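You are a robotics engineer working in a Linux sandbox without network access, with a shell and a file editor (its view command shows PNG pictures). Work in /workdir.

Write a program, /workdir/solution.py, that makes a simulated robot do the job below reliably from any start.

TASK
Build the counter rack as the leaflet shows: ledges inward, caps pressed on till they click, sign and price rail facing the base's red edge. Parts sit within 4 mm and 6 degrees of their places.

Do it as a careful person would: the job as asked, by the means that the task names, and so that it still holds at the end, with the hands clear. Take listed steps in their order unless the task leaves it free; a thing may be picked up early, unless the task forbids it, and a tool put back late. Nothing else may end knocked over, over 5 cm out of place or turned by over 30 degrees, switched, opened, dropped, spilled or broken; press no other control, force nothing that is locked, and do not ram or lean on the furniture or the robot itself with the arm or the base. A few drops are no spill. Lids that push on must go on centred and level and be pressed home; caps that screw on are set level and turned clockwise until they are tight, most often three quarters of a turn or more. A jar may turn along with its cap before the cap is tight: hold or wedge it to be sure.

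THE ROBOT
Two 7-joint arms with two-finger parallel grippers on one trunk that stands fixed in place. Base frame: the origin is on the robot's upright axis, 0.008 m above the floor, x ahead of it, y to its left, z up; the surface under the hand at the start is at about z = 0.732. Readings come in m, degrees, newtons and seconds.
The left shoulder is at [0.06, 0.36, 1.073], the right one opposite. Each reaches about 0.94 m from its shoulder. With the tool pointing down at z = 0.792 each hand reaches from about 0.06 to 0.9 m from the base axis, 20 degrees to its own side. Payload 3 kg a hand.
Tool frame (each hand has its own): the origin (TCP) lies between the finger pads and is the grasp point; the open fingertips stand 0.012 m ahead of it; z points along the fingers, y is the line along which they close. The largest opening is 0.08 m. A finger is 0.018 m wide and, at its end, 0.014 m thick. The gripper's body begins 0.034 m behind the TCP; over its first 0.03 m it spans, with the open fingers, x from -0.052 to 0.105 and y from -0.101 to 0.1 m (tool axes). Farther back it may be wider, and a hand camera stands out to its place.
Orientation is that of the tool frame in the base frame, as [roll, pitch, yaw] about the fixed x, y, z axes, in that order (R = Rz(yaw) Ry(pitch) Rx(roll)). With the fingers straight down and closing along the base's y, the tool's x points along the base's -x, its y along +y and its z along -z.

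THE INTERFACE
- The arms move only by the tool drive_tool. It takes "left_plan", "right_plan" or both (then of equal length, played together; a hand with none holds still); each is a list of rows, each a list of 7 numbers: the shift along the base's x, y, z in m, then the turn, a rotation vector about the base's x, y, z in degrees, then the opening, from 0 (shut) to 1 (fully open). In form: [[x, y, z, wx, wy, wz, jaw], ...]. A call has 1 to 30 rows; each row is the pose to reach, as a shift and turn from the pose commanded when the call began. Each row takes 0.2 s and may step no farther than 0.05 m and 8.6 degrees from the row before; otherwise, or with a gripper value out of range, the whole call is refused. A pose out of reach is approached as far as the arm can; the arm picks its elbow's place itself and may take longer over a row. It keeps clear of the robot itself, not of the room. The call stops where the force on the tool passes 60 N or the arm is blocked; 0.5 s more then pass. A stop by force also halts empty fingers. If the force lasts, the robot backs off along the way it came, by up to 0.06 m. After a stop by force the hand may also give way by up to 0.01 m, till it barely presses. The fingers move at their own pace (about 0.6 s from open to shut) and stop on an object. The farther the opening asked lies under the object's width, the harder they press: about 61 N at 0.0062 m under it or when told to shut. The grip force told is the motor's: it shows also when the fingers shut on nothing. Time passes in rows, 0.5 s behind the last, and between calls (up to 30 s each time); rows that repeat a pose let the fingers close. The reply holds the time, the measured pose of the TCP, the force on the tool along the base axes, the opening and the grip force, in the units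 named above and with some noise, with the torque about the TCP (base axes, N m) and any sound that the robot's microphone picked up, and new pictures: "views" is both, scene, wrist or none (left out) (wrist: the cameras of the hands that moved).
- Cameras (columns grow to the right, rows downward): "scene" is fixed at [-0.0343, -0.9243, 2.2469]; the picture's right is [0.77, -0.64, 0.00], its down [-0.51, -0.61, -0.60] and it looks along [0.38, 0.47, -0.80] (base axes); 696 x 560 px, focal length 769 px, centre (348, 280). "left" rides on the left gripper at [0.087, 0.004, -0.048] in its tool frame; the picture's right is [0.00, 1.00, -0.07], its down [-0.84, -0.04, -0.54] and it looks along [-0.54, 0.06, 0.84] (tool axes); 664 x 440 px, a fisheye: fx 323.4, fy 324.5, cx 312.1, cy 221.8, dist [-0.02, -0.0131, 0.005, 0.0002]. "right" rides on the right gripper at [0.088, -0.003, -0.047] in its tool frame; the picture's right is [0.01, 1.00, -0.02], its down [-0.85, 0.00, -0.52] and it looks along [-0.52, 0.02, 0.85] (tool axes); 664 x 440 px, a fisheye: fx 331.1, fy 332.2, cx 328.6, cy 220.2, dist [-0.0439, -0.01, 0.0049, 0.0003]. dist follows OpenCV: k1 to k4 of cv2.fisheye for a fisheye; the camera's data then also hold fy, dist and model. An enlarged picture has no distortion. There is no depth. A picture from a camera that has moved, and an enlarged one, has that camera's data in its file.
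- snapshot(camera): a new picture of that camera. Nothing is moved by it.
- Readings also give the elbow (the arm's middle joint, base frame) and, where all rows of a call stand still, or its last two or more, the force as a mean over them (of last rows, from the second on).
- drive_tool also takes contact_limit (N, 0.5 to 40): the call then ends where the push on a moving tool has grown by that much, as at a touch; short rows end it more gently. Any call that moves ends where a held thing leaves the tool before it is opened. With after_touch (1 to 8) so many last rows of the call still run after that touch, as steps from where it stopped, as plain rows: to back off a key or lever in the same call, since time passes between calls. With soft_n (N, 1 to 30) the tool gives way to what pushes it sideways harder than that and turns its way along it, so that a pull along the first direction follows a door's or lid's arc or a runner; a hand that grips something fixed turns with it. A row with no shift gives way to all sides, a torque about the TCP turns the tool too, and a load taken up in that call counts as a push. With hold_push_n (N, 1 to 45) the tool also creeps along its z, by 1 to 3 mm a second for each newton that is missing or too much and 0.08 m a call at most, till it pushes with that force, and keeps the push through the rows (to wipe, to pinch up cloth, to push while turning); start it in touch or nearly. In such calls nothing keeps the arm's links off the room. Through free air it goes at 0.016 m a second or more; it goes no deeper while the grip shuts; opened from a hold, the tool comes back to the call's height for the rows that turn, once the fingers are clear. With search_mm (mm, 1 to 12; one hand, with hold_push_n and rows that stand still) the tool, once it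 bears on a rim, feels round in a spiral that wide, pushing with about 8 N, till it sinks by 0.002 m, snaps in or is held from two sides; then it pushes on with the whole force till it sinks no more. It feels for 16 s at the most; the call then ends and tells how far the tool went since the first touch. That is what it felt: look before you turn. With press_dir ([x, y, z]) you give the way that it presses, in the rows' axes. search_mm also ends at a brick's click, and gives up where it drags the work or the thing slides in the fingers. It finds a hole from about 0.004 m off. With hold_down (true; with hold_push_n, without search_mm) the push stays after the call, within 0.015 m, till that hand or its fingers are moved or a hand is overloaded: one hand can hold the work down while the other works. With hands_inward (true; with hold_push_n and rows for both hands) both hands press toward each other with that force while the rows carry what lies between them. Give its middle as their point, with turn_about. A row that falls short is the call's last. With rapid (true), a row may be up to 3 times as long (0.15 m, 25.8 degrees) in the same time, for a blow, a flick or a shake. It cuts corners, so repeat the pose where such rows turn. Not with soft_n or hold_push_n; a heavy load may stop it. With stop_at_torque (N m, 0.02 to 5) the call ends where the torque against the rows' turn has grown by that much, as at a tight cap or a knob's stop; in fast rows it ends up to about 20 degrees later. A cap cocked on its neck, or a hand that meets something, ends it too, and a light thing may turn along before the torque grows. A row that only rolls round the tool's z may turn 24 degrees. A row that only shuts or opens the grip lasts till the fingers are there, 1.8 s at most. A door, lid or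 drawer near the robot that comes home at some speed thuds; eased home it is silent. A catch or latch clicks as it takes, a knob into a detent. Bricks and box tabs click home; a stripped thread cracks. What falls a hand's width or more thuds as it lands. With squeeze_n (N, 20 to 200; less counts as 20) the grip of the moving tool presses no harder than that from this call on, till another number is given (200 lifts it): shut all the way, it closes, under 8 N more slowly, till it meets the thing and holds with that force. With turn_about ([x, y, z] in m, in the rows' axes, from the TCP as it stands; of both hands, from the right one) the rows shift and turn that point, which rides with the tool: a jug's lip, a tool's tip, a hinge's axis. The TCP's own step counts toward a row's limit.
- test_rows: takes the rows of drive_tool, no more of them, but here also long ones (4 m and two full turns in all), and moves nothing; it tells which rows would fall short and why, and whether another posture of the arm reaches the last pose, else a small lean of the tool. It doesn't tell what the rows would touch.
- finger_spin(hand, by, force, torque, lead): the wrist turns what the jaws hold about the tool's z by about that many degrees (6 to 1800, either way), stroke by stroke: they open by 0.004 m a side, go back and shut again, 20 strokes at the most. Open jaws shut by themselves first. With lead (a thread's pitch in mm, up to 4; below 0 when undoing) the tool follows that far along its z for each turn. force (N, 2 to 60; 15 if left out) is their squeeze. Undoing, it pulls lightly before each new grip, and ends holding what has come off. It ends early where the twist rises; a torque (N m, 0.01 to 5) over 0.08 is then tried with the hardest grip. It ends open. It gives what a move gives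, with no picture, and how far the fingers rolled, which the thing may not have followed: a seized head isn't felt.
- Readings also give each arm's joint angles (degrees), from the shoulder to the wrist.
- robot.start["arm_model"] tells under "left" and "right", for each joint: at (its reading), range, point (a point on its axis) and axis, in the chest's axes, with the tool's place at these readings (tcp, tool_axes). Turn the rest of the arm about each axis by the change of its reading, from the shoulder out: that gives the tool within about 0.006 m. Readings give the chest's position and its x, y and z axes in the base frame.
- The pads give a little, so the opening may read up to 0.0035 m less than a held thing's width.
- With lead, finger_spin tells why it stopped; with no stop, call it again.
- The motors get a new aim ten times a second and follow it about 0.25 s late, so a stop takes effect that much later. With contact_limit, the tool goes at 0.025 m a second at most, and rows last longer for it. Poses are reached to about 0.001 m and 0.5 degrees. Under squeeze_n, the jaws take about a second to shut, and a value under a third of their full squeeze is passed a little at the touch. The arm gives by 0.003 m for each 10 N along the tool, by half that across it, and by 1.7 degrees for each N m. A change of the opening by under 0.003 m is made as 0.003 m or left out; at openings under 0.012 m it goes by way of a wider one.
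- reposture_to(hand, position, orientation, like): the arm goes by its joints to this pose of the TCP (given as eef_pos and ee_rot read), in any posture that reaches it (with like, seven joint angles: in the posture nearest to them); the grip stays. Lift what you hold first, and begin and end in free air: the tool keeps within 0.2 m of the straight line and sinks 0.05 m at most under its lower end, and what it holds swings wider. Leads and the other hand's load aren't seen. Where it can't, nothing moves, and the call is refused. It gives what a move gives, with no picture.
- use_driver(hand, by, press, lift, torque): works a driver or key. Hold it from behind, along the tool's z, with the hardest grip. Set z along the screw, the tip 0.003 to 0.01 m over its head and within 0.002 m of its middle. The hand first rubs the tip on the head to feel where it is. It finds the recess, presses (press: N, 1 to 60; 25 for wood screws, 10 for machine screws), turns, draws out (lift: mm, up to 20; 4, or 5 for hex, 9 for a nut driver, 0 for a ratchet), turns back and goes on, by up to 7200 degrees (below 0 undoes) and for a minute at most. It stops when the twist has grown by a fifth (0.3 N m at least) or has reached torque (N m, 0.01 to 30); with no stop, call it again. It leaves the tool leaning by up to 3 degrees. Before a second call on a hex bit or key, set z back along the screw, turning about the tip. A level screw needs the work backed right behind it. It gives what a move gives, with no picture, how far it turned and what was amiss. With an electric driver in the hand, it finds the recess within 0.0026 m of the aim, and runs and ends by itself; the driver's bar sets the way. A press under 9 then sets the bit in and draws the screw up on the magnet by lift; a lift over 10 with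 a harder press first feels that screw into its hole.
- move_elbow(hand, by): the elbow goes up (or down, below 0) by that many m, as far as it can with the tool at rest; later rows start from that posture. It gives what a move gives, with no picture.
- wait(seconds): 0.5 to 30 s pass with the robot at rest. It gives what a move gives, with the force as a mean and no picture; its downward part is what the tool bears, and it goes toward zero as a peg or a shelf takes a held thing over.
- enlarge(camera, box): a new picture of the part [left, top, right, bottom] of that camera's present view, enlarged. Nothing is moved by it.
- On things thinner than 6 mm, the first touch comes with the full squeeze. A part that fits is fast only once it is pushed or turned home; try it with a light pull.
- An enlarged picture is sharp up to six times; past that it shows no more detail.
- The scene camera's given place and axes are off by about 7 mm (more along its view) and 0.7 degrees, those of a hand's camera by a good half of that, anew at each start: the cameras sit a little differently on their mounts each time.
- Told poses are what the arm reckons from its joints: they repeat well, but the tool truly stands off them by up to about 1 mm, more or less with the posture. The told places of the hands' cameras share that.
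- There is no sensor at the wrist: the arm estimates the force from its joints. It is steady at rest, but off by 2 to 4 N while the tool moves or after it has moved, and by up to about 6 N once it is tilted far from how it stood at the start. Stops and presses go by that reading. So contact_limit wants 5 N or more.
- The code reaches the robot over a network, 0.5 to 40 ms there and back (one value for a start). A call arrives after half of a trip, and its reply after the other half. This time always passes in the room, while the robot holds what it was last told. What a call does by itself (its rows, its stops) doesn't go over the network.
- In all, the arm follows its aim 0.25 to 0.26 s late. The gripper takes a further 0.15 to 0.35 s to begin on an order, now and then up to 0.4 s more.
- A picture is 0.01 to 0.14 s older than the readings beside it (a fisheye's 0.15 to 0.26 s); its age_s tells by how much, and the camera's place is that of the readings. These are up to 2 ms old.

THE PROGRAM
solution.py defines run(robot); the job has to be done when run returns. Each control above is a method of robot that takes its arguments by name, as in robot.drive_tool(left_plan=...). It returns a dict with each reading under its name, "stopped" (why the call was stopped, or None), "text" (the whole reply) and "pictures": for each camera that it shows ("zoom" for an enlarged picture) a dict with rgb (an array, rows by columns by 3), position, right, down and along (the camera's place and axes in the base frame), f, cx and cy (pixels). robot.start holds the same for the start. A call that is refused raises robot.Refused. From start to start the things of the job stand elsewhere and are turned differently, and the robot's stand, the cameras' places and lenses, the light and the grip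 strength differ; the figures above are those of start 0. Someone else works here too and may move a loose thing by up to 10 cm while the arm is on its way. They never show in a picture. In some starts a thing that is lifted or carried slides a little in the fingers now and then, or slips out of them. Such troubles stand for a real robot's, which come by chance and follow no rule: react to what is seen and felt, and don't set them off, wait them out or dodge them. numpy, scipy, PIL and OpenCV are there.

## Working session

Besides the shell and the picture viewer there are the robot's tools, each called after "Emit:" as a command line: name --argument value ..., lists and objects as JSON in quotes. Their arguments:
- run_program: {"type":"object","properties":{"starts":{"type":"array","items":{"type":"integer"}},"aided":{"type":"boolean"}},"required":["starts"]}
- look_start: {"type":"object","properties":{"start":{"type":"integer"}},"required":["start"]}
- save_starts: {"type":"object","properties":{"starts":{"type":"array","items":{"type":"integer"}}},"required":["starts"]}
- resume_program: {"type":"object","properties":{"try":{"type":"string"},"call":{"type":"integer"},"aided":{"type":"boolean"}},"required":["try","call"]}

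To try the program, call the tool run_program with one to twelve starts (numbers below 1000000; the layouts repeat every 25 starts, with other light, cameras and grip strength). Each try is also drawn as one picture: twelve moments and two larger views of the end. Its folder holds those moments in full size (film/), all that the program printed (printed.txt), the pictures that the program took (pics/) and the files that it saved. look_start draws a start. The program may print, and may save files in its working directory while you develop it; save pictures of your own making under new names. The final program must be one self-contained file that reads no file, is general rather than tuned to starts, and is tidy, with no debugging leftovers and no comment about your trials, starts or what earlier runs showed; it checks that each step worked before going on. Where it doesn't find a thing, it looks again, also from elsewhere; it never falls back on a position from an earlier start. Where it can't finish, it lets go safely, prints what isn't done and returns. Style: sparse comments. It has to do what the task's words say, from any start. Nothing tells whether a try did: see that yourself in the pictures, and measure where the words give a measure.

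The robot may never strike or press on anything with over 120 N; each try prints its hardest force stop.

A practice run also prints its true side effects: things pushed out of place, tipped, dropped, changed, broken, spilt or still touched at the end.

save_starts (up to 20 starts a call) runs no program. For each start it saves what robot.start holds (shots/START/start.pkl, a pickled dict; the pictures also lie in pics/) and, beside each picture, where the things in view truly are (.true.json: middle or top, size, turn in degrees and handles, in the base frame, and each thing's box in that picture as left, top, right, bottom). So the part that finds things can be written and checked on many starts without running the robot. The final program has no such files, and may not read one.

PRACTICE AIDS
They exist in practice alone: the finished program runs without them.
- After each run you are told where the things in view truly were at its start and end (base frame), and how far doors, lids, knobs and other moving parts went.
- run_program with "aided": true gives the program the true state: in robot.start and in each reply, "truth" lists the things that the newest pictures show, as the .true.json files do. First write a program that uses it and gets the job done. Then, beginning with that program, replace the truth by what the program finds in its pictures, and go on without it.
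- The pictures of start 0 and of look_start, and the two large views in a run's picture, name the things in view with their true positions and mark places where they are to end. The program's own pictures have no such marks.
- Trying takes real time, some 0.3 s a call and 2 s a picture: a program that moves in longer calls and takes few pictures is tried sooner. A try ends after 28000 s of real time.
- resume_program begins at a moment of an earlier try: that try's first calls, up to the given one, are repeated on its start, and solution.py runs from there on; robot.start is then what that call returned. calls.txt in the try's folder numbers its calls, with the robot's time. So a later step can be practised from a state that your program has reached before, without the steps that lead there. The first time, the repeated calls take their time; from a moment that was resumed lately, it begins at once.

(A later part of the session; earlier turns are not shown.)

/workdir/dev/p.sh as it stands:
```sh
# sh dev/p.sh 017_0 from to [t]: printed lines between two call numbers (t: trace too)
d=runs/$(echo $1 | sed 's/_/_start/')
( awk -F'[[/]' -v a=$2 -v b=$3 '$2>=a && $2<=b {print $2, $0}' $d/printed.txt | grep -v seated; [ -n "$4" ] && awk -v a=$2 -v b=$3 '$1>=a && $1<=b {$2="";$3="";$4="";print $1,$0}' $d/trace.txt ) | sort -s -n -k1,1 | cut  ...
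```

```bash
cd /workdir && cat src/b_fit.py
```

```text
# ---------------------------------------------------------------- shapes

def box(x, y, z, bevel=0.0):
    """Corners of a box; a single number is a half size about zero."""
    spans = np.array([(-k, k) if np.isscalar(k) else k for k in (x, y, z)], float)
    signs = np.array(list(itertools.product((-1, 1), repeat=3)))
    corners = spans.mean(1) + signs * np.abs(spans[:, 1] - spans[:, 0]) / 2
    if not bevel:
        return corners
    return np.concatenate([corners - signs * bevel * (1 - axis) for axis in np.eye(3)])


def prism(outline, span, axis):
    """Corners of an outline drawn out along an axis."""
    return np.concatenate([np.insert(np.array(outline, float), axis, k, axis=1) for k in span])


def drum(radius, span, axis):
    return prism([radius * turn(EZ, angle)[:2, 0] for angle in range(15, 360, 30)], span, axis)


def skin(corners):
    """Points spread over a convex piece's surface."""
    spacing = np.clip(np.median(np.ptp(corners, axis=0)) / 12, 3.5 * MM, 10 * MM)
    points = []
    for triangle in corners[ConvexHull(corners).simplices]:
        n = int(min(np.linalg.norm(np.ptp(triangle, axis=0)) / spacing * 2, 150)) + 1
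        i, j = np.triu_indices(n + 1)
        points.append(np.stack([i, j - i, n - j], axis=1) @ triangle / n)
    points = np.concatenate(points)
    middle, size = corners.mean(0), np.ptp(corners, axis=0)
    points = points[np.argsort(-(((points - middle) / size) ** 4).sum(1))]
    return points[np.unique(np.floor((points - middle) / spacing), axis=0, return_index=True)[1]]


class Kind:
    """Convex pieces, given in mm. The first piece has the tint and is the one searched for."""

    def __init__(self, name, pieces, tint=None, turns=(0,), print_at=None):
        self.name, self.pieces, self.tint, self.print_at = name, [piece * MM for piece in pieces], tint, print_at
        self.symmetries = [turn(EZ, angle) for angle in turns]
        self.corners, self.middle = np.concatenate(self.pieces), self.pieces[0].mean(0)
        ends, sides, widths, planes, masses, offset = [], [], [], [], [], 0
        for piece in self.pieces:
            hull = ConvexHull(piece)
            planes.append(np.unique(hull.equations.round(7) + 0.0, axis=0))
            masses.append(hull.volume)
            for a, neighbours in enumerate(hull.neighbors):
                for k, b in enumerate(neighbours):
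                    normals = hull.equations[[a, b], :3]
                    if a < b and normals[0] @ normals[1] < 0.999:
                        pair = np.delete(hull.simplices[a], k)
                        rest = piece - piece[pair[0]]
                        away = np.linalg.norm(np.cross(rest, unit(rest[pair[1]])), axis=1)
                        widths.append([away[np.abs(rest @ n) < 1e-6].max() for n in normals])
                        ends.append(offset + pair)
                        sides.append(normals)
            offset += len(piece)
        self.planes = np.concatenate(planes).astype(np.float32)
        self.starts = np.cumsum([0] + [len(p) for p in planes[:-1]])
        self.low, self.high = self.corners.min(0), self.corners.max(0)
        self.centre = np.average([piece.mean(0) for piece in self.pieces], 0, masses)
        self.length = np.eye(3)[np.argmax(np.ptp(self.pieces[0], axis=0))]
        self.radius = np.linalg.norm(self.corners - self.centre, axis=1).max()
        self.skin = np.concatenate([skin(piece) for piece in self.pieces])
        middles, (a, b) = self.corners[np.array(ends)].mean(1), np.swapaxes(sides, 0, 1) * 0.1 * MM
        rooted = self.gaps(middles + a + b) < 0
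        real = rooted | (np.minimum(self.gaps(middles + a - b), self.gaps(middles - a + b)) > 0)
        self.ends, self.sides, self.widths, self.rooted = (np.array(k)[real] for k in (ends, sides, widths, rooted))

    def gaps(self, points):
        """At least how far each point is outside the shape."""
        heights = self.planes[:, :3] @ np.float32(points).T + self.planes[:, 3:]
        return np.min([part.max(0) for part in np.split(heights, self.starts[1:])], axis=0)

    def resting_poses(self):
        """The ways it can lie on a level top, its middle over the origin and its length along x."""
        planes = np.unique(ConvexHull(self.corners).equations.round(6) + 0.0, axis=0)
        normals, depths = planes[:, :3], -planes[:, :3] @ self.centre - planes[:, 3]
        length, poses = self.length, []
        for k in np.argsort(normals[:, 2]):
            y = unit(np.cross(-normals[k], length if abs(normals[k] @ length) < 0.7 else np.roll(length, 1)))
            T = pose(np.array([np.cross(y, -normals[k]), y, -normals[k]]))
            tipped = normals[k] + 0.14 * np.vstack([T[:2, :3], -T[:2, :3]])
            if not poses or np.all(np.argmax(tipped @ normals.T / depths, axis=1) == k):
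                poses.append(shift(*-apply(T, self.middle)[:2], -apply(T, self.corners)[:, 2].min()) @ T)
        return poses

    def hides(self, eye, points, grow=0.0):
        """Which of the points the shape hides from the eye."""
        d = (points - eye).astype(np.float32)
        result = np.zeros(len(d), bool)
        d[d == 0] = 1e-9
        a, b = (self.low - abs(grow) - eye) / d, (self.high + abs(grow) - eye) / d
        near = np.minimum(a, b).max(1) < np.maximum(a, b).min(1)
        if near.any():
            slope = d[near] @ self.planes[:, :3].T
            slope[slope == 0] = 1e-12
            t = np.float32(grow - self.planes[:, :3] @ eye - self.planes[:, 3]) / slope
            enter = np.maximum.reduceat(np.where(slope < 0, t, 0), self.starts, axis=1)
            leave = np.minimum.reduceat(np.where(slope > 0, t, np.inf), self.starts, axis=1)
            result[near] = (enter < np.minimum(leave, 1)).any(1)
        return result


def base_pieces():
    wall = np.array([(half, side * half, z) for side in (-1, 1)
                     for half, z in ((13.3, 12), (13.3, 42), (11.2, 42), (9.25, 39.5), (9.25, 12))])
    return [box((-96, -86.5), 140, (0, 14.3), 1.2), box(95, 140, (0, 12), 1.5),
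            *(apply(upright(70 * i, 115 * j, 0, yaw), wall) for i, j in CORNERS for yaw in QUARTERS)]


def post_pieces():
    pockets = []
    for z in TIERS:
        pockets.append(box((8, 19), 5.3, (z - 3, z)))
        for side in (-1, 1):
            outline = ((5.3, 0), (5.3, 14.5), (4.7, 14.5), (2.8, 11), (2.8, 0))
            pockets.append(prism([(side * y, z + up) for y, up in outline], (8, 19), 0))
    shaft = np.concatenate([box(9, 9, (0, 172.5)), box(7.7, 7.7, (1, 173.8))])
    return [shaft, *pockets, *(apply(turn(EZ, 90), piece) for piece in pockets)]


def beam_pieces(half):
    return [box(half, 2.5, (0, 24), 0.75), box(half - 16, (1.5, 13.5), (0, 2.8))]


def channel_pieces(half):
    return [box(half, 5.8, (13, 16)), box(half, (2.8, 5.8), (0, 13)), box(half, (-5.8, -2.8), (0, 13))]


def hand_pieces(camera):
    """The gripper without its fingers, in the tool's frame, with its camera on a rod."""
    cube = apply(pose(camera[:3, :3], camera[:3, 3] / MM), box(12, 13, (-27, -1)))
    rod = np.concatenate([box(2.2, 6, 2.2) + end for end in ((28, 0, -95), cube.mean(0))])
    return [np.concatenate([box(20, 101, (-35, -34)), box(29, 101, (-106, -95))]), box((-52, -20), 30, (-85, -45.5)),
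            cube, rod, drum(47, (-300, -106), 2), box((0, 62), (-62, 0), (-150, -112), 8)]


CORNERS = ((-1, -1), (1, -1), (1, 1), (-1, 1))
QUARTERS = (0, 90, 180, 270)
TIERS = (48, 138)
BASE = Kind("base", base_pieces(), "red")
POST = Kind("post", post_pieces(), "pale")
LONG = Kind("long beam", beam_pieces(105), "blue")
SHORT = Kind("short beam", beam_pieces(60), "orange")
BOARD = Kind("board", [prism([(i * x, j * y) for i, j in CORNERS for x, y in ((108.5, 54.5), (99.5, 63.5))], (0, 5), 2),
                       box(6, 40, (1, 35), 1)], "brown", (0, 180))
CAP = Kind("cap", [np.concatenate([box(11.6, 11.6, (0, 14.3)), box(9.9, 9.9, (1, 16))])], "black", QUARTERS)
RAIL = Kind("price rail", [box(80, (-5.8, -0.8), (16, 26)), *channel_pieces(80), box(78.5, (-6.2, -5.5), (4.2, 23.4))],
            "green", print_at=14)
RAIL.middle = RAIL.centre
SIGN = Kind("sign", [box(85, 2, (16, 66)), *channel_pieces(70)], "yellow", print_at=41)
LEAFLET = Kind("leaflet", [box((-8, 0), 214, (0, 320))])
POST_STAND = Kind("post stand", [box(52, 52, (0, 12))])
POST_CUP = Kind("post stand", [box(14, 14, (-1, 22))])
SIGN_STAND = Kind("sign stand", [box(106, 26, (-18, -10)), box(89, 2.5, (-10, 13))])
# The right arm's last links about their common joint, grown for the elbow's sway; the left arm mirrors them.
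WRIST = Kind("wrist", [np.concatenate([drum(60, (-66, 54), 1), box((0, 88), 48, (-85, 50))])])
FOREARM = Kind("forearm", [np.concatenate([drum(66, (-66, 136), 1), drum(68, (260, 380), 2),
                                           box(40, (0, 122), (0, 150))])])
FINGER = Kind("finger", [prism([(0, 12), (14, 12), (15, -2), (0, -2)], (-9, 9), 0),
                         prism([(0, -2), (15, -2), (25, -20), (25, -36), (0, -36)], (-10.5, 10.5), 0)])


class Thing:
    def __init__(self, kind, at, scale=1.0):
        self.kind, self.pose, self.scale = kind, at, scale
        self.lost, self.home, self.taken_from = False, at, at

    def world(self, points):
        return apply(self.pose, np.asarray(points) * self.scale)

    def local(self, points):
        return apply(inv(self.pose), points) / self.scale

    def hides(self, eye, points, grow=0.0):
        return self.kind.hides(self.local(eye), self.local(points), grow)

    def moved(self, at):
        return Thing(self.kind, at, self.scale)

    def turned(self, axis, degrees):
        """The thing turned about one of its own axes through its middle."""
        middle = pose(at=self.kind.middle * self.scale)
        return self.moved(self.pose @ middle @ turn(axis, degrees) @ inv(middle))

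    def frame(self, x=0.0, y=0.0, z=0.0, yaw=0.0):
        """A pose on the thing, given in the mm of its kind."""
        return self.pose @ upright(*np.array([x, y, z]) * MM * self.scale, yaw)

    @property
    def in_stand(self):
        offset = np.abs(self.pose - self.home)[:3, 3]
        return self.kind in (POST, RAIL, SIGN) and tilt_of(self.pose) < 8 and np.all(offset < (0.06, 0.06, 6 * MM))

    @property
    def centre(self):
        return self.world(self.kind.centre)

    @property
    def middle(self):
        return self.world(self.kind.middle)

    @property
    def radius(self):
        return self.kind.radius * self.scale

    @property
    def corners(self):
        return self.world(self.kind.corners)


# ---------------------------------------------------------------- fitting shapes to pictures

def in_sight(view, points, others=(), grow=0.3 * MM):
    seen = view.inside(view.project(points), 6)
    seen[seen] = ~behind_hand(view, points[seen])
    rays = unit(points - view.eye)
    for other in [*others, *view.blockers]:
        toward = other.centre - view.eye
        close = seen & ((rays @ toward) ** 2 > toward @ toward - (other.radius + 2 * grow) ** 2)
        if close.any():
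            seen[close] = ~other.hides(view.eye, points[close], grow)
    return seen


class Marks:
    """Points on those edges of a thing that a view should show."""

    def __init__(self, view, thing, others=(), spacing=7, narrowest=0):
        self.view, kind = view, thing.kind
        eye = thing.local(view.eye)
        a, b = kind.corners[kind.ends.T]
        facing = np.einsum("nkj,nj->nk", kind.sides, unit(eye - (a + b) / 2))
        reach = np.maximum(np.minimum(*(np.linalg.norm(k - eye, axis=1) for k in (a, b))), 0.05)
        pixels = np.linalg.norm(np.cross(b - a, unit(eye - (a + b) / 2)), axis=1) / reach * view.f[0]
        crease = (kind.widths * facing).min(1) / reach * view.f[0] > narrowest
        count = np.where(crease | (facing.prod(1) < 0), np.round(pixels / spacing), 0).astype(int)
        edge = np.repeat(np.arange(len(a)), count)
        part = (np.arange(len(edge)) - np.repeat(np.cumsum(count) - count, count) + 0.5) / count[edge]
        local = a[edge] + (b - a)[edge] * part[:, None]
        points = thing.world(local)
        keep = in_sight(view, points, [other for other in others if other is not thing])
        keep[keep] = ~thing.hides(view.eye, points[keep], -0.05 * MM)
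        self.edge, self.local, points = edge[keep], local[keep], points[keep]
        self.uv = view.project(points)
        self.along = unit(view.project(thing.world(self.local + unit(b - a)[self.edge] * 1e-4)) - self.uv)
        self.across = self.along[:, ::-1] * (1, -1)
        self.depth = np.linalg.norm(points - view.eye, axis=1)
        self.step = ((facing.min(1) < 0) & ~kind.rooted)[self.edge]

    def search(self, reach):
        """Finds up to three likely places of each edge in the picture, with their worth."""
        steps = np.arange(-2 * reach - 2, 2 * reach + 3) / 2
        line = self.uv[:, None] + self.across[:, None] * steps[:, None]
        colours = sum(sample(toned(self.view), line + k * self.along[:, None]) / 400 for k in (-2.1, -0.7, 0.7, 2.1))
        slope = np.linalg.norm(colours[:, 2:] - colours[:, :-2], axis=2)
        before, here, after = slope[:, :-2], slope[:, 1:-1], slope[:, 2:]
        worth = np.where((here > before) & (here >= after), np.maximum(here - 1.5, 0) / (here + 8), 0)
        worth[~self.step] *= 0.5
        fine = (after - before) / np.maximum(2 * (2 * here - before - after), 1e-6)
        offsets = (np.arange(here.shape[1]) + np.clip(fine, -1, 1)) / 2 - reach
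        best = np.argsort(-worth * (1 - 0.3 * np.abs(offsets) / reach), axis=1)[:, :3]
        self.worth, self.offsets = (np.take_along_axis(k, best, axis=1) for k in (worth, offsets))
        return self

    def shifts(self, points):
        return ((self.view.project(points) - self.uv) * self.across).sum(1)


def toned(view):
    """The picture with even grain in darks and lights, in hundredths."""
    if "toned" not in view.cache:
        view.cache["toned"] = np.uint16(cv2.GaussianBlur(2200 * np.sqrt(view.rgb.astype(np.float32) + 10), (0, 0), 0.7))
    return view.cache["toned"]


def settle(marks, shifts, x, spread, widths):
    """Robust Gauss-Newton steps toward the found edges; widths are in pixels, from coarse to fine."""
    worth, offsets = (np.concatenate([getattr(m, k) for m in marks]) for k in ("worth", "offsets"))
    start, base = x.copy(), shifts(x)
    slopes = np.stack([(shifts(x + 1e-5 * d) - base) / 1e-5 for d in np.eye(len(x))], axis=1)
    for width in widths:
        miss = offsets - (base + slopes @ (x - start))[:, None]
        pull = worth ** 2 * np.exp(-0.5 * (miss / width[:, None]) ** 2)
        weight = pull / (pull.sum(1, keepdims=True) + 0.004) * worth / (2.5 * width[:, None]) ** 2
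        stiffness = slopes.T @ (slopes * weight.sum(1, keepdims=True)) + np.diag(spread ** -2.0)
        x = x + np.linalg.solve(stiffness, slopes.T @ (weight * miss).sum(1) - x / spread ** 2)
    return x


def fit(views, things, arrange, spread, others=(), slack=4 * MM):
    """Tunes the numbers that `arrange` turns into the things' poses, until their edges match the views."""
    spread = np.array(spread, float)
    x = np.zeros(len(spread))
    scene = list(dict.fromkeys([*things, *others]))
    for stage in [slack * 0.5 ** k for k in range(6) if slack * 0.5 ** k > 1.2 * MM] + [0.8 * MM, 0.4 * MM]:
        arrange(x)
        pairs = [(t, Marks(v, t, scene, narrowest=4 * (stage < MM))) for v in views for t in things]
        pairs = [(t, m) for t, m in pairs if len(m.uv)]
        if not pairs:
            break
        sizes = [np.maximum(stage * m.view.f[0] / m.depth, 1.6) for _, m in pairs]
        marks = [m.search(int(min(np.median(size) + 2, 60))) for (_, m), size in zip(pairs, sizes)]

        def shifts(x):
            arrange(x)
            return np.concatenate([m.shifts(t.world(m.local)) for t, m in pairs])

        x = settle(marks, shifts, x, spread, [np.concatenate(sizes) * k for k in np.geomspace(0.7, 0.25, 8)])
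    arrange(x)


def edges_found(views, things, others=(), within=0.5 * MM):
    """How much of the things' edges the views bear out, and how much they should."""
    total = count = 0
    for view, thing in itertools.product(views, things):
        m = Marks(view, thing, others)
        if m.step.any():
            size = np.maximum(within * view.f[0] / m.depth, 1.0)
            m.search(int(np.median(size) + 2))
            found = (np.minimum(m.worth / 0.25, 1) * np.exp(-0.5 * (m.offsets / size[:, None]) ** 4)).max(1)
            weight = m.step / np.bincount(m.edge)[m.edge] ** 0.6
            total, count = total + found @ weight, count + weight.sum()
    return total, count


def support(views, things, others=()):
    """How well the views bear out the things' edges (0 to 1)."""
    total, count = edges_found(views, things, others)
    return total / (count + 0.5)


LEVEL = (10, 10, 0, 0, 0, 10)


def fit_together(views, things, freedom, others, slack, about):
    """Fits things as one body and returns its motion; freedom is the likely mm and degrees on the axes of `about`."""
    spread = np.array(freedom) * ([MM] * 3 + [np.radians(1)] * 3)
    free = np.flatnonzero(spread)
    poses = [thing.pose for thing in things]

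    def arrange(x):
        motion = about @ twist(x @ np.eye(6)[free]) @ inv(about)
        for thing, T in zip(things, poses):
            thing.pose = motion @ T

    fit(views, things, arrange, spread[free], others, slack)
    return things[0].pose @ inv(poses[0])


def fit_pose(views, thing, freedom=LEVEL, others=(), slack=4 * MM, about=None):
    fit_together(views, [thing], freedom, others, slack, pose(at=thing.centre) if about is None else about)
```

```bash
cd /workdir && W=170 sh dev/p.sh 035_18 600 860 | cut -c1-220; grep "seated upper left" runs/035_start18/printed.txt; cat dev/lib.py dev/show.py
```

```text
[603/119]    leg 1 [0.19 0.16 0.61] [-0.08  0.05  0.18] [-2.8 -3.4  1.3]
[606/121]    track 0.91 0.92 [ 0.23 -0.11] 0.01 0.04
[608/121]    leg 2 [0.37 0.5  0.71] [-0.08  0.05  0.09] [-4.2 -1.5  1.5]
[613/123]    costs [[1.4], [1.4], [1.4]]
[613/123] take long beam right [ 0.67 -0.44  0.75] 0 [19.7   0.   24.43] [ 0.5  -0.   -0.87]
[619/124]    confirm long beam 0.87 [ 0.21 -0.18] 179.94
[619/124] Setback: a long beam stands otherwise than it seemed
[640/128]    rack 0.89 [-0.22 -0.11] 0.02
[640/128]    costs [[2.6], [1.4], [1.4]]
[640/128] take long beam right [ 0.66 -0.4   0.75] 0 [19.7   0.   24.43] [ 0.5  -0.   -0.87]
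[645/129]    confirm long beam 0.97 [ 0.25 -0.1 ] 0.0
[648/129]    width 4.1 4.8
[649/129] mount lower rear beam right
[658/131]    track 0.87 0.92 [-0.05 -0.13] 0.03 0.05
[658/131]    grip 0.93 [0.96 0.87] [-0.23 -0.11 -0.09] [ 0.05 -0.13  0.02]
[663/131]    leg 0 [ 0.1  -0.59  0.32] [0.01 0.03 0.15] [-3.3 -2.7  1.6]
[666/133]    track 0.86 0.91 [0.04 0.07] 0.08 0.05
[666/133]    grip 0.93 [0.91 0.88] [-0.28  0.02 -0.29] [ 0.05 -0.14  0.06]
[671/133]    leg 1 [ 0.7  -0.14 -0.48] [0.09 0.07 0.19] [-2.9 -1.5 -0.4]
[674/135]    track 0.92 0.92 [-0.04  0.01] 0.06 0.05
[676/135]    leg 2 [-0.03 -0.1   0.21] [0.   0.07 0.19] [-3.1 -0.3  2. ]
[681/137]    costs [[0.0], [0.0]]
[681/137] take board left [0.64 0.26 0.74] 0 [ 0.    0.   28.26] [ 0.  0. -1.]
[689/138]    jogged 0.72 0.82 [0.78 0.25]
[689/138]    confirm board 0.72 [ 0.89 -0.75] 0.03
[692/138]    width 11.5 11.6
[693/138] mount lower board left
[703/140]    track 0.86 0.81 [ 0.07 -0.5 ] 0.05 0.11
[703/140]    grip 0.87 [0.91 0.8 ] [ 0.43 -0.05  0.42] [-0.05  0.44  0.09]
[708/140]    leg 0 [0.09 0.05 0.23] [ 0.16  0.03 -0.06] [-1.2  0.7 -0.7]
[711/142]    track 0.87 0.82 [-0.31  0.32] 0.01 0.08
[711/142]    grip 0.88 [0.87 0.87] [ 0.12  0.24 -0.23] [-0.04 -0.01  0.01]
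[713/142]    leg 1 [0.1  0.4  0.06] [ 0.24 -0.01 -0.03] [0.2 0.5 0.7]
[716/144]    track 0.79 0.81 [ 0.24 -0.11] 0.01 0.1
[716/144]    grip 0.90 [0.9  0.87] [-0.2  -0.09  0.1 ] [ 0.03 -0.17 -0.03]
[718/144]    leg 2 [-0.   -0.57  0.65] [-0.03  0.02 -0.01] [-0.9  0.9 -0.7]
[721/146]    track 0.78 0.82 [-0.18  0.2 ] 0.02 0.08
[721/146]    grip 0.80 [0.84 0.73] [0.33 0.24 0.07] [-0.05 -0.37 -0.  ]
[723/146]    leg 3 [ 0.14 -0.2   0.38] [ 0.   -0.33 -0.02] [-0.7  1.  -0.3]
[728/148]    costs [[0.6, 0.6], [0.0, 0.0]]
[728/148] take short beam right [ 0.73 -0.5   0.75] 0 [ 0.    0.   20.53] [ 0.  0. -1.]
[738/149]    confirm short beam 0.93 [1.15 0.04] 180.0
[738/149] Setback: a short beam stands otherwise than it seemed
[754/153]    rack 0.84 [0.27 0.44] 0.07
[754/153]    costs [[0.5, 0.5], [0.2, 0.2]]
[754/153] take short beam right [ 0.73 -0.5   0.75] 0 [15.47  0.   20.53] [ 0.  0. -1.]
[759/154]    confirm short beam 0.94 [-0.49 -0.07] 0.02
[762/154]    width 4.1 4.8
[763/154] mount upper left beam right
[775/156]    track 0.73 0.91 [ 0.14 -0.09] 0.03 0.05
[775/156]    grip 0.74 [0.72 0.74] [-0.03  0.11  0.01] [ 0.11 -0.29  0.04]
[777/156]    leg 0 [ 0.25  0.2  -0.43] [ 0.09 -0.06 -0.22] [-1.6 -0.7  2.2]
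[780/158]    track 0.73 0.91 [-0.37  0.07] 0.05 0.04
[780/158]    grip 0.67 [0.64 0.71] [ 0.08 -0.1  -0.01] [ 0.1  -0.13  0.03]
[782/158]    leg 1 [-0.57  0.55  0.06] [-0.11 -0.09 -0.18] [-2.3 -0.5  1.4]
[787/160]    costs [[0.6]]
[787/160] take short beam right [ 0.82 -0.21  0.75] 0 [-18.36   0.    20.53] [ 0.  0. -1.]
[794/161]    confirm short beam 0.97 [ 0.56 -0.06] 0.21
[799/161]    width 4.1 4.8
[800/161] mount upper right beam right
[805/163]    track 0.83 0.91 [ 0.5  -0.09] 0.0 0.05
[805/163]    grip 0.87 [0.87 0.84] [ 0.24 -0.02 -0.51] [0.07 0.09 0.18]
[807/163]    leg 0 [-0.79  0.45 -0.5 ] [ 0.13  0.09 -0.24] [-0.5 -0.8  1.3]
[810/165]    track 0.88 0.92 [-0.2  -0.03] 0.04 0.05
[810/165]    grip 0.87 [0.85 0.86] [0.07 0.18 0.02] [ 0.04 -0.35  0.03]
[815/165]    leg 1 [-0.07  0.14  0.83] [ 0.08 -0.06  0.02] [-2.8 -0.6  4.5]
[820/167]    costs [[0.3, 0.6], [0.7, 0.6]]
[820/167] take long beam right [ 0.57 -0.28  0.75] 0 [23.2   0.   20.53] [ 0.  0. -1.]
[824/168]    confirm long beam 0.96 [0.29 0.02] 0.06
[827/168]    width 4.1 4.8
[828/168] mount upper front beam right
[835/170]    track 0.82 0.91 [-0.35  0.01] 0.1 0.05
[835/170]    grip 0.91 [0.92 0.87] [-0.14  0.39  0.17] [-0.1   0.01  0.1 ]
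[837/170]    leg 0 [0.09 0.56 0.09] [ 0.13 -0.22 -0.04] [-1.4 -2.1  1.4]
[840/172]    track 0.85 0.92 [ 0.18 -0.06] 0.04 0.06
[840/172]    grip 0.91 [0.92 0.85] [0.03 0.04 0.06] [ 0.02 -0.12 -0.02]
[842/172]    leg 1 [0.08 0.3  0.25] [0.15 0.1  0.01] [-2.  -1.1  3.4]
[847/174]    costs [[0.3]]
[847/174] take long beam right [ 0.67 -0.43  0.75] 0 [-23.2    0.    20.53] [ 0.  0. -1.]
[853/175]    confirm long beam 0.96 [0.29 0.07] 179.99
[853/175] Setback: a long beam stands otherwise than it seemed
[787/160]    seated upper left beam 0.63 [-1.03  0.55  0.09] [ 0.15 -0.03  0.03] True tilt 0.2
[873/179]    seated upper left beam 0.63 [-0.4   0.63  0.67] [-0.4  -0.1   0.13] True tilt 0.4
[1148/233]    seated upper left beam 0.9 [-0.35  0.43  0.78] [-0.74 -0.23  0.13] True tilt 0.8
[1206/244]    seated upper left beam 0.88 [-0.47  0.52  0.48] [-0.34 -0.37  0.22] True tilt 0.5
[1240/248]    seated upper left beam 0.92 [-0.51  0.4   0.7 ] [-0.71 -0.21  0.11] True tilt 0.7
import sys,pickle,time,glob
for f in sorted(glob.glob('src/*.py'))+['dev/restore.py']: exec(compile(open(f).read(),f,'exec'))
np.set_printoptions(precision=2,suppress=True,linewidth=170,legacy='1.25')
_m=open('dev/meas.py').read()
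exec(_m[_m.index('def overlay'):_m.index('def measure')]+_m[_m.index('def data'):])
class Fake:
    Refused=RuntimeError
    def __init__(s,n=0): s.start=pickle.load(open(f'shots/{n}/start.pkl','rb'))
def job_at(run,i,palette=False):
    L=Log(run);j=restore(Job(Fake()),L,i,palette)
    for a,(p,w) in zip(j.arms,L.L[i]['arms']): a.offsets=np.zeros(7);a.told=a.aim=p;a.width=w
    return j,L
# python3 dev/show.py [kind] run:i,j run:k ...  -> pics/m1.png
exec(open('dev/lib.py').read())
import os
args=sys.argv[1:];name=None if ':' in args[0] else args.pop(0);ims=[];S=int(os.environ.get('S',440))
for a in args:
    r,ix=a.split(':');L=Log(r.replace('_','_start'))
    for i in map(int,ix.split(',')):
        v=L.view(i);T=L.things(i)
        if name:
            t=min([t for t in T if t.kind.name.startswith(name)],key=lambda t:min(np.linalg.norm(t.centre-p[:3,3]) for p,w in L.L[i]['arms']))
            ims.append(overlay(v,[t],T,S,pts=t.corners))
        else: ims.append(cv2.resize(v.rgb[...,::-1],(S,S),interpolation=cv2.INTER_AREA))
sheet(ims,cols=int(os.environ.get('C',3)))
```

```bash
cd /workdir && cat src/c_fine.py; grep -n "def " src/c_find.py src/c_hunt.py src/a_core.py
```

```text
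# ---------------------------------------------------------------- calibration

def wooden(view, image):
    """Where a laid-out picture has the colour of the bench."""
    wood = wood_colour(log_colour(view.rgb[::6, ::6]))
    colour = log_colour(cv2.GaussianBlur(image, (0, 0), 1.5))
    return np.all(np.abs(colour - wood) < (0.18, 0.18 + 0.3 * abs(wood[1]), 0.8), axis=-1)


def grain(chart, view, z, things):
    """The bench's grain at even contrast, and where it shows."""
    image, valid = chart.draw(view, z)
    valid = np.uint8(valid & wooden(view, image))
    for thing in things:
        rays = thing.corners - view.eye
        shadow = view.eye + rays * (z - view.eye[2]) / np.minimum(rays[:, 2:], -0.02)
        cv2.fillConvexPoly(valid, cv2.convexHull(np.int32(chart.pixel(shadow))), 0)
    valid = np.float32(cv2.erode(valid, np.ones((11, 11), np.uint8)))

    def blur(a, sigma):
        return cv2.GaussianBlur(a * valid, (0, 0), sigma) / (cv2.GaussianBlur(valid, (0, 0), sigma) + 1e-4)

    grey = np.log(np.float32(image) @ np.float32([0.3, 0.5, 0.2]) + 10)
    fine = blur(grey, 1.0) - blur(grey, 4)
    return np.int8(np.clip(25 * valid * fine / np.sqrt(blur(fine ** 2, 7) + 1e-5), -127, 127).round()), valid > 0


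def match_grain(chart, a, b, reach, half=20):
    """Patches of one laid-out picture found in another: both places and a weight matrix."""
    image_a, image_b = np.float32(a[0]), np.float32(b[0])
    both = cv2.blur(np.float32(a[1] & b[1]), (2 * half + 1,) * 2)
    r = half + reach
    found = []
    for v, u in itertools.product(*(range(r, n - r, 3 * half // 2) for n in chart.shape)):
        if both[v, u] < 0.7:
            continue
        patch = image_a[v - half:v + half + 1, u - half:u + half + 1]
        score = cv2.matchTemplate(image_b[v - r:v + r + 1, u - r:u + r + 1], patch, cv2.TM_CCOEFF_NORMED)
        _, best, _, (i, j) = cv2.minMaxLoc(score)
        if best < 0.65 or not (0 < i < 2 * reach and 0 < j < 2 * reach):
            continue
        s = score[j - 1:j + 2, i - 1:i + 2].astype(float)
        cross = (s[2, 2] + s[0, 0] - s[0, 2] - s[2, 0]) / 4
        curve = -np.array([[s[1, 0] + s[1, 2] - 2 * best, cross], [cross, s[0, 1] + s[2, 1] - 2 * best]])
        values, axes = np.linalg.eigh(curve)
        if values[0] < 0.002:
            continue
        fine = np.linalg.solve(curve, [(s[1, 2] - s[1, 0]) / 2, (s[2, 1] - s[0, 1]) / 2])
        weight = (axes * np.minimum(values / 0.15, 1) ** 0.6).T[:, ::-1]
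        found.append((chart.place([(u, v), fine + (u + i - reach, v + j - reach)]), weight))
    return found


class Calibration:
    """Camera mounts, joint offsets and bench height that make the bench's grain agree between views."""

    PRIOR = np.tile([4 * MM] * 3 + [np.radians(0.4)] * 3 + [np.radians(0.035)] * 7, len(HANDS))

    def __init__(self, level):
        self.values = np.append(0 * self.PRIOR, level)

    @property
    def level(self):
        return self.values[-1]

    def errors(self, hand):
        own = self.values[:-1].reshape(len(HANDS), -1)[HANDS.index(hand)]
        return twist(own[:6]), own[6:]

    def improve(self, views, chart, reach, spread, things=()):
        laid = [grain(chart, view, self.level, things) for view in views]
        found = [(pair, *match) for pair in itertools.combinations(range(len(views)), 2)
                 for match in match_grain(chart, laid[pair[0]], laid[pair[1]], reach)]
        if len(found) < 10 * len(views):
            raise Trouble("the bench shows too little grain to check the cameras by")
        seen_by, places, weights = (np.array(k) for k in zip(*found))
        cameras = np.array([view.pose for view in views])[seen_by]
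        rays = np.insert(places, 2, self.level, 2) - cameras[..., :3, 3]
        rays = np.einsum("nkji,nkj->nki", cameras[..., :3, :3], rays)
        known = len(self.values)
        prior = np.concatenate([self.PRIOR, [1], np.tile([0.15 * MM] * 3 + [4e-4] * 3, len(views))])
        x = np.append(self.values, np.zeros(6 * len(views)))
        for width in spread * np.array([20, 10, 6, 3, 2, 1.5, 1, 1, 1]):
            twists = np.zeros((len(views), len(x), 6))
            for k, view in enumerate(views):
                axes, row = view.pose[:3, :3].T, 13 * HANDS.index(view.hand)
                own = np.block([[axes, 0 * axes], [np.cross(view.eye, axes), axes]])
                twists[k, row:row + 13] = np.vstack([own, view.screws])
                twists[k, known + 6 * k:known + 6 * k + 6] = own
            twists[:, known - 1, 2] = -1
            cameras = np.array([view.pose for view in views])[seen_by]
            d, eyes = np.einsum("nkij,nkj->nki", cameras[..., :3, :3], rays), cameras[..., :3, 3]
            spots = eyes + d * (self.level - eyes[..., 2:]) / d[..., 2:]
            miss = np.einsum("nij,nj->ni", weights, spots[:, 0, :2] - spots[:, 1, :2])
            slopes = np.zeros((len(miss), 2, len(views), 6))
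            for k, sign in enumerate((1, -1)):
                along = np.concatenate([weights, -weights @ (d[:, k, :2] / d[:, k, 2:])[..., None]], axis=2)
                slopes[np.arange(len(miss)), :, seen_by[:, k]] = sign * np.dstack(
                    [along, np.cross(spots[:, k, None], along)])
            trust = np.repeat(1 / (width + (miss ** 2).sum(1) / (4 * width)), 2)
            slopes = trust[:, None] * slopes.reshape(len(trust), -1) @ np.concatenate(twists, axis=1).T
            x -= np.linalg.solve(slopes.T @ slopes + np.diag(prior ** -2),
                                 slopes.T @ (trust * miss.ravel()) + x / prior ** 2)
            self.values = x[:known]
            for view, own in zip(views, x[known:].reshape(-1, 6)):
                mount, offsets = self.errors(view.hand)
                view.correct(mount @ twist(own), offsets)
src/c_find.py:5:def ramp(value, none, full):
src/c_find.py:9:def tint_map(view, tint):
src/c_find.py:31:def tint_field(chart, views, z, tint):
src/c_find.py:37:def edge_field(chart, views, z):
src/c_find.py:50:def rectangles(chart, views, z, size, tint, count):
src/c_find.py:65:    def read(field, points, angle):
src/c_find.py:82:def print_vote(view, thing, others):
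src/c_find.py:93:def hollow_vote(view, cap, others):
src/c_find.py:102:def faces_right(views, thing, others=()):
src/c_find.py:108:def best_views(views, thing, others=(), count=5):
src/c_find.py:116:def overlap(a, b):
src/c_find.py:122:def likeliest(views, guesses, others):
src/c_find.py:131:def best_fit(views, guesses, freedom=LEVEL, others=(), slack=4 * MM, about=None):
src/c_find.py:137:def locate(chart, views, kind, scale, level, count=1, others=(), least=0.55):
src/c_find.py:162:def size_up(views, base, level):
src/c_find.py:167:        def arrange(x):
src/c_find.py:173:def find_leaflet(views, base):
src/c_find.py:178:    def lay_out(foot, images):
src/c_find.py:183:    def agreement(foot):
src/c_find.py:197:def find_bench(views, level, things):
src/c_find.py:203:    def side(yaw):
src/c_hunt.py:10:    def __init__(self, views, things, bench):
src/c_hunt.py:22:    def colours(self, view):
src/c_hunt.py:26:    def layers(self, view, things):
src/c_hunt.py:39:    def likeness(self, name, colours):
src/c_hunt.py:42:    def votes(self, view, kind, things):
src/c_hunt.py:56:    def __init__(self, palette, chart, views, kind, known):
src/c_hunt.py:72:    def at(self, points):
src/c_hunt.py:76:    def depth(self, thing):
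src/c_hunt.py:79:    def guesses(self, kind, scale, count):
src/c_hunt.py:102:def lookalikes(thing):
src/c_hunt.py:110:def at_rest(thing, level):
src/c_hunt.py:126:def hunt(haze, views, thing, known, hints=()):
src/c_hunt.py:133:    def best_of(guesses, slack=4 * MM):
src/a_core.py:28:def pose(rot=None, at=(0, 0, 0)):
src/a_core.py:36:def shift(x=0.0, y=0.0, z=0.0):
src/a_core.py:40:def turn(axis, degrees):
src/a_core.py:44:def twist(v):
src/a_core.py:49:def apply(T, points):
src/a_core.py:53:def rotvec(R):
src/a_core.py:57:def apart(A, B):
src/a_core.py:63:def yaw_of(T):
src/a_core.py:67:def tilt_of(T):
src/a_core.py:71:def upright(x, y, z, yaw):
src/a_core.py:75:def raised(T, by):
src/a_core.py:79:def wrap(angle, period=360):
src/a_core.py:83:def first(items):
src/a_core.py:87:def unit(v):
src/a_core.py:93:def sample(image, uv):
src/a_core.py:105:    def __init__(self, picture, hand=None, tool=None, width=0.08, screws=np.zeros((7, 6))):
src/a_core.py:118:    def correct(self, mount, offsets=np.zeros(7)):
src/a_core.py:122:    def project(self, points):
src/a_core.py:129:    def _bend(self, angle):
src/a_core.py:132:    def rays(self, uv):
src/a_core.py:140:    def on_level(self, uv, z):
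src/a_core.py:144:    def inside(self, uv, margin=3):
src/a_core.py:154:    def __init__(self, low, high, step, frame=np.eye(4)):
src/a_core.py:159:    def place(self, uv):
src/a_core.py:162:    def pixel(self, xy):
src/a_core.py:165:    def draw(self, view, z, image=None):
src/a_core.py:171:        def warp(image, H):
src/a_core.py:179:def behind_hand(view, points):
src/a_core.py:200:def clear_part(view):
src/a_core.py:209:def log_colour(rgb):
src/a_core.py:215:def wood_colour(colours):
```

```bash
cd /workdir && export OMP_NUM_THREADS=1 && sed -n 1,135p src/c_find.py && cat src/c_hunt.py && python3 dev/show.py short 035_18:33,34,149,154,155,157
```

```text
# ---------------------------------------------------------------- finding things

def ramp(value, none, full):
    return np.clip((value - none) / (full - none), 0, 1)


def tint_map(view, tint):
    """How well each pixel has the tint, from 0 to 255."""
    if tint not in view.cache:
        colour = log_colour(cv2.GaussianBlur(view.rgb, (0, 0), 0.7))
        red, blue, _ = np.moveaxis(colour, -1, 0)
        redder, bluer, lighter = np.moveaxis(colour - wood_colour(colour[::6, ::6]), -1, 0)
        neutral = ramp(np.abs(red), 0.35, 0.2) * ramp(np.abs(blue), 0.45, 0.28)
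        view.cache[tint] = np.uint8(255 * {
            "red": lambda: ramp(red, 0.45, 0.7) * ramp(redder, 0.25, 0.5),
            "orange": lambda: ramp(redder - 0.4 * bluer, 0.1, 0.27) * ramp(redder, -0.03, 0.1),
            "yellow": lambda: ramp(bluer, -0.12, -0.4) * ramp(redder, 0.4, 0.2),
            "green": lambda: ramp(red, 0, -0.3) * ramp(blue, 0.1, -0.1),
            "blue": lambda: ramp(blue - red, 0.15, 0.45) * ramp(blue, 0.05, 0.2),
            "black": lambda: neutral * ramp(lighter, -0.15, -0.45),
            "pale": lambda: neutral * ramp(lighter, -0.4, -0.05),
            "brown": lambda: ramp(red - blue, 0.2, 0.35) * ramp(red - blue, 1.9, 1.6),
        }[tint]())
        if tint in ("green", "yellow"):
            view.cache[tint] = cv2.dilate(view.cache[tint], np.ones((int(view.f[0] / 200) * 2 + 1,) * 2))
    return view.cache[tint]


def tint_field(chart, views, z, tint):
    """The share of the views that show the tint at each place of a level."""
    laid = [chart.draw(view, z, tint_map(view, tint)) for view in views]
    return sum(image * valid / 255 for image, valid in laid) / np.maximum(sum(valid * 1.0 for _, valid in laid), 1)


def edge_field(chart, views, z):
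    """Edges that the views agree on at a level, as complex numbers with twice their normal's angle."""
    total, count = 0, 0
    for view in views:
        sigma = 0.4 * chart.step * view.f[0] / max(view.eye[2] - z, 0.1)
        image, valid = chart.draw(view, z, cv2.GaussianBlur(toned(view) / np.float32(100), (0, 0), sigma))
        dx, dy = cv2.Sobel(image, -1, 0, 1), cv2.Sobel(image, -1, 1, 0)
        edges = ((dx + 1j * dy) ** 2).sum(-1)
        valid = ndimage.binary_erosion(valid)
        total, count = total + valid * edges / (np.abs(edges) + 90 ** 2), count + valid * 1.0
    return ndimage.gaussian_filter(total / np.maximum(count, min(len(views), 2)), 0.6)


def rectangles(chart, views, z, size, tint, count):
    """The likeliest places of a level rectangle with this tint, each with its score."""
    member, edges = tint_field(chart, views, z, tint), edge_field(chart, views, z)
    if min(size) > 0.04:
        member = member * ramp(ndimage.uniform_filter(np.abs(edges), 5), 0.2, 0.0)
    half = np.array(size) / 2
    spread = [np.linspace(-k, k, int(np.clip(k / (4 * MM), 1, 7)) * 2 + 1)[1::2] for k in half]
    core = np.array(list(itertools.product(spread[0], spread[1][::3])))
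    sides = [[(k, side * half[1]) for k in spread[0]] for side in (-1, 1)]
    sides += [[(side * half[0], k) for k in spread[1]] for side in (-1, 1)]
    weights = np.repeat(np.sqrt(half) * (-1, 1), 2) / (2 * np.sqrt(half).sum())
    cells = np.argwhere(ndimage.maximum_filter(member, 3 + int(min(half) / chart.step)) > 0.35)
    cells = cells[(cells % (1 + (min(size) > 0.04)) == 0).all(1)]
    score, best = np.zeros(len(cells)), np.zeros(len(cells))

    def read(field, points, angle):
        offsets = np.round(np.array(points) @ turn(EZ, angle)[:2, :2].T / chart.step).astype(int)
        return field.take((cells @ (chart.shape[1], 1))[:, None] + offsets @ (chart.shape[1], 1), mode="clip").mean(1)

    for angle in np.arange(0, 180, np.degrees(1.5 * chart.step / max(half))):
        outline = sum(w * read(edges, side, angle) for w, side in zip(weights, sides))
        value = (0.1 + (outline * np.exp(-2j * np.radians(angle))).real) * read(member, core, angle) ** 2
        best[value > score], score = angle, np.maximum(score, value)
    found = []
    while len(found) < count and score.max(initial=0) > 0.03:
        k = np.argmax(score)
        T = upright(*chart.place(cells[k, ::-1]), 0, best[k])
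        found.append((score[k], T))
        score[np.all(np.abs((cells - cells[k]) * chart.step @ T[:2, :2]) < half + 6 * MM, axis=1)] = 0
    return found


def print_vote(view, thing, others):
    front, faces = unit(thing.middle - view.eye) @ thing.pose[:3, 1], thing.kind.pieces[0][:, 1]
    y = faces.min() if front > 0 else faces.max()
    line = thing.world([(x, y, thing.kind.print_at * MM) for x in np.linspace(-0.06, 0.06, 80)])
    seen = in_sight(view, line, others)
    if seen.sum() <= 40 or abs(front) < 0.25:
        return 0.0
    shade = np.log(sample(view.rgb, view.project(line[seen]))[:, 1] + 12.0)
    return front * (2 * ramp(np.percentile(np.abs(shade[2:] - shade[:-2]), 70), 0.04, 0.11) - 1)


def hollow_vote(view, cap, others):
    inward = unit(cap.centre - view.eye) @ cap.pose[:3, 2]
    end = cap.world([np.array([x, y, 16 * (inward < 0)]) * MM for x, y in itertools.product(range(-7, 8), repeat=2)])
    if abs(inward) < 0.3 or not in_sight(view, end, others).all():
        return 0.0
    dark, light = np.percentile(sample(toned(view), view.project(end)).mean(1), (5, 95))
    return inward * (2 * ramp(light / dark, 1.08, 1.26) - 1)


def faces_right(views, thing, others=()):
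    """False if the views show the thing's print, or a cap's hollow, on the side that should be plain."""
    vote = {CAP: hollow_vote, RAIL: print_vote, SIGN: print_vote}.get(thing.kind)
    return not vote or sum(vote(view, thing, [other for other in others if other is not thing]) for view in views) >= 0


def best_views(views, thing, others=(), count=5):
    """The views that show most of the thing."""
    points = thing.world(thing.kind.skin[::len(thing.kind.skin) // 40])
    others = [other for other in others if other is not thing]
    worth = [in_sight(v, points, others).mean() ** 2 * v.f[0] / np.linalg.norm(v.eye - thing.centre) for v in views]
    return [views[k] for k in np.argsort(worth)[::-1][:count] if worth[k] > 0]


def overlap(a, b):
    if np.linalg.norm(a.centre - b.centre) > a.radius + b.radius:
        return False
    return (b.kind.gaps(b.local(a.world(a.kind.skin))) < 1.5 * MM).mean() > 0.25


def likeliest(views, guesses, others):
    """The support of the guess with most evidence for it, and that guess."""
    if not guesses:
        return 0.0, None
    total, count = np.transpose([edges_found(views, [guess], others) for guess in guesses])
    k = np.argmax(total - 0.55 * count)
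    return total[k] / (count[k] + 0.5), guesses[k]


def best_fit(views, guesses, freedom=LEVEL, others=(), slack=4 * MM, about=None):
    for guess in guesses:
        fit_pose(views, guess, freedom, others, slack, about)
    return likeliest(views, guesses, others)



# ---------------------------------------------------------------- finding things that lie anyhow

class Palette:
    """The colours that the things, the bench and the room beyond it have in this light."""

    SHRINK = 3

    def __init__(self, views, things, bench):
        self.bench, samples = bench, defaultdict(list)
        self.woods = {hand: np.median([wood_colour(log_colour(v.rgb[::6, ::6])) for v in views if v.hand == hand], axis=0)
                      for hand in HANDS}
        for view in views:
            colours, layers = self.colours(view), self.layers(view, things)
            tops = np.max(list(layers.values()), axis=0)
            for name, layer in layers.items():
                samples[name].append(colours[ndimage.binary_erosion(layer == tops)])
        samples = {name: np.concatenate(found) for name, found in samples.items()}
        self.trees = {name: KDTree(found[::len(found) // 600 + 1]) for name, found in samples.items()}

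    def colours(self, view):
        small = cv2.resize(view.rgb, None, fx=1 / self.SHRINK, fy=1 / self.SHRINK, interpolation=cv2.INTER_AREA)
        return (log_colour(small) - self.woods[view.hand]) / (0.04, 0.05, 0.4)

    def layers(self, view, things):
        """For each kind, a shrunk picture of how high it stands where it should show."""
        shape = np.int32(np.round(view.size[::-1] / self.SHRINK))
        ground = view.on_level(self.SHRINK * np.stack(np.indices(shape)[::-1], axis=-1) + 1, self.bench.level)
        on_bench = (self.bench.margin(ground) > 6 * MM) & (ground[..., 0] < 1.05)
        layers = defaultdict(lambda: np.zeros(shape), bench=on_bench * MM, room=~on_bench * MM)
        pieces = [(thing.kind.name, thing.world(piece)) for thing in things for piece in thing.kind.pieces]
        for name, piece in sorted(pieces, key=lambda k: k[1][:, 2].max()):
            if np.any((piece - view.eye) @ view.pose[:3, 2] > 0.01):
                uv = np.clip((view.project(piece) - 1) / self.SHRINK, -1e4, 1e4)
                cv2.fillConvexPoly(layers[name], cv2.convexHull(np.int32(uv.round())), piece[:, 2].max())
        return layers

    def likeness(self, name, colours):
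        return (self.trees[name].query(colours, [4], eps=0.3, distance_upper_bound=9)[0][..., 0] + 0.4) ** -3

    def votes(self, view, kind, things):
        """For each pixel: whether it looks more like the kind than like what should show there, and that one's height."""
        colours, layers = self.colours(view), self.layers(view, [*things, *view.blockers])
        tops = np.max(list(layers.values()), axis=0)
        wanted, expected = self.likeness(kind.name, colours), np.full(tops.shape, 0.008)
        for name, layer in layers.items():
            near = ndimage.binary_dilation(layer, iterations=2)
            expected[near] = np.maximum(expected[near], self.likeness(name, colours[near]))
        return cv2.resize(np.float32(np.dstack([(wanted - expected) / (wanted + expected), tops])), view.size)


class Haze:
    """How much the views speak for a thing of a kind, besides the known ones, at each point over the bench."""

    def __init__(self, palette, chart, views, kind, known):
        self.step, self.level = chart.step, palette.bench.level
        self.low = np.append(chart.low, self.level - chart.step)
        levels = self.low[2] + np.arange(0, 0.27, chart.step)
        total, count = np.zeros((2, len(levels), *chart.shape), np.float32)
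        for view in views:
            votes = palette.votes(view, kind, known)
            for k, z in enumerate(levels):
                laid, valid = chart.draw(view, z, votes)
                vote, top = laid[..., 0], laid[..., 1]
                valid &= (vote > 0) | (top < z)
                total[k] += valid * np.minimum(vote, 2 * vote)
                count[k] += valid
        inner = np.moveaxis((total - 1) / (count + 1), 0, 2)[1:-1, 1:-1, 1:-1]
        self.field = np.pad(inner, 1, constant_values=-2)

    def at(self, points):
        cells = np.clip(np.rint((points - self.low) / self.step).astype(int), 0, np.array(self.field.shape) - 1)
        return self.field[cells[..., 0], cells[..., 1], cells[..., 2]]

    def depth(self, thing):
        return self.at(thing.world(0.95 * thing.kind.skin + 0.05 * thing.kind.centre)).mean()

    def guesses(self, kind, scale, count):
        """Unlike poses in which the thing lies deepest in the haze, found by trial and error."""
        dice = np.random.default_rng(0)
        points = 0.95 * scale * (dice.choice(kind.skin, 70) - kind.centre)
        cells = np.argwhere(self.field > min(0.5 * self.field.max(), self.field.max() - 0.1))
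        places = self.low + self.step * dice.choice(cells, (250, 1))
        attitudes = np.tile(np.eye(3), (250, 1, 1, 1))
        for spread in np.geomspace(2, 0.03, 22):
            turns = Rotation.from_rotvec(spread * dice.normal(size=(30, 3)) * dice.random((30, 3))).as_matrix()
            shifts = dice.normal(size=(30, 3)) * dice.random((30, 1)) * (2 * MM + 0.3 * min(spread, 0.5) * kind.radius)
            places = np.hstack([places, places + shifts])
            attitudes = np.hstack([attitudes, attitudes @ turns])
            worth = self.at(places[:, :, None] + points @ attitudes.swapaxes(2, 3)).mean(2)
            best = np.arange(len(worth))[:, None], worth.argmax(1)[:, None]
            places, attitudes = places[best], attitudes[best]
        found = []
        for k in np.argsort(-worth.max(1)):
            guess = Thing(kind, pose(attitudes[k, 0], places[k, 0]) @ pose(at=-scale * kind.centre), scale)
            if len(found) < count and all(np.abs(guess.corners - other.corners).max() > 0.012 for other in found):
                found.append(guess)
        return found


def lookalikes(thing):
    """The poses in which the thing fills much the same space."""
    if thing.kind is CAP:
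        return [thing.turned(EX, roll) for roll in QUARTERS] + [thing.turned(EY, pitch) for pitch in (90, 270)]
    yaws = QUARTERS if thing.kind is POST else (0, 180)
    return [thing.turned(EX, roll).turned(EZ, yaw) for roll in (0, 180) for yaw in yaws]


def at_rest(thing, level):
    """The poses in which the thing would lie flat in much the same place: on the level, if it is that low."""
    found = []
    axes = thing.pose[:3, :3].T
    heading = min(axes, key=lambda axis: abs(axis[2])) if thing.kind is CAP else thing.kind.length @ axes
    for rest, yaw in itertools.product(thing.kind.resting_poses(), QUARTERS if thing.kind is CAP else (0, 180)):
        T = upright(*thing.middle[:2], level, yaw + np.degrees(np.arctan2(heading[1], heading[0])))
        guess = thing.moved(T @ pose(rest[:3, :3], rest[:3, 3] * thing.scale))
        above = thing.centre[2] - guess.centre[2]
        found.append(guess.moved(raised(guess.pose, above * (above > 7 * MM))))
    return found


ANYHOW = (5, 5, 5, 15, 15, 15)


def hunt(haze, views, thing, known, hints=()):
    """The likeliest pose of a thing in the haze, and how well the views bear it out."""
    kind = thing.kind
    guesses = haze.guesses(kind, thing.scale, 8)
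    guesses += [hint for hint in map(thing.moved, hints) if haze.depth(hint) > haze.depth(guesses[0]) - 0.5]
    views = best_views(views, guesses[0], known)

    def best_of(guesses, slack=4 * MM):
        for guess in guesses:
            fit_pose(views, guess, ANYHOW, known, slack)
        return likeliest(views, [k for k in guesses if k.corners[:, 2].min() > haze.level - 4 * MM] or guesses, known)

    _, best = best_of(guesses, 6 * MM)
    for _ in range(2):
        rolled = [best.turned(kind.length, roll) for roll in (-40, -20, 20, 40)]
        slid = [best.moved(best.pose @ pose(at=by * MM * kind.length)) for by in (-14, -7, 7, 14)]
        jogged = [best.moved(pose(at=by * MM * axis) @ best.pose) for by in (-6, 6) for axis in np.eye(3)]
        _, best = best_of([*lookalikes(best), *rolled, *slid, *jogged, *at_rest(best, haze.level)])
    guesses = lookalikes(best)
    worth, best = best_of([guess for guess in guesses if faces_right(views, guess, known)] or guesses)
    print('   hunt',kind.name,'%.2f %.2f'%(worth,haze.depth(best)),best.centre,round(tilt_of(best.pose)),'low %.1f'%(1e3*(best.corners[:,2].min()-haze.level)))  #D
    best.pose = raised(best.pose, max(haze.level - best.corners[:, 2].min(), 0))
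    return worth + 0.6 * min(haze.depth(best) + 0.2, 0), best
```

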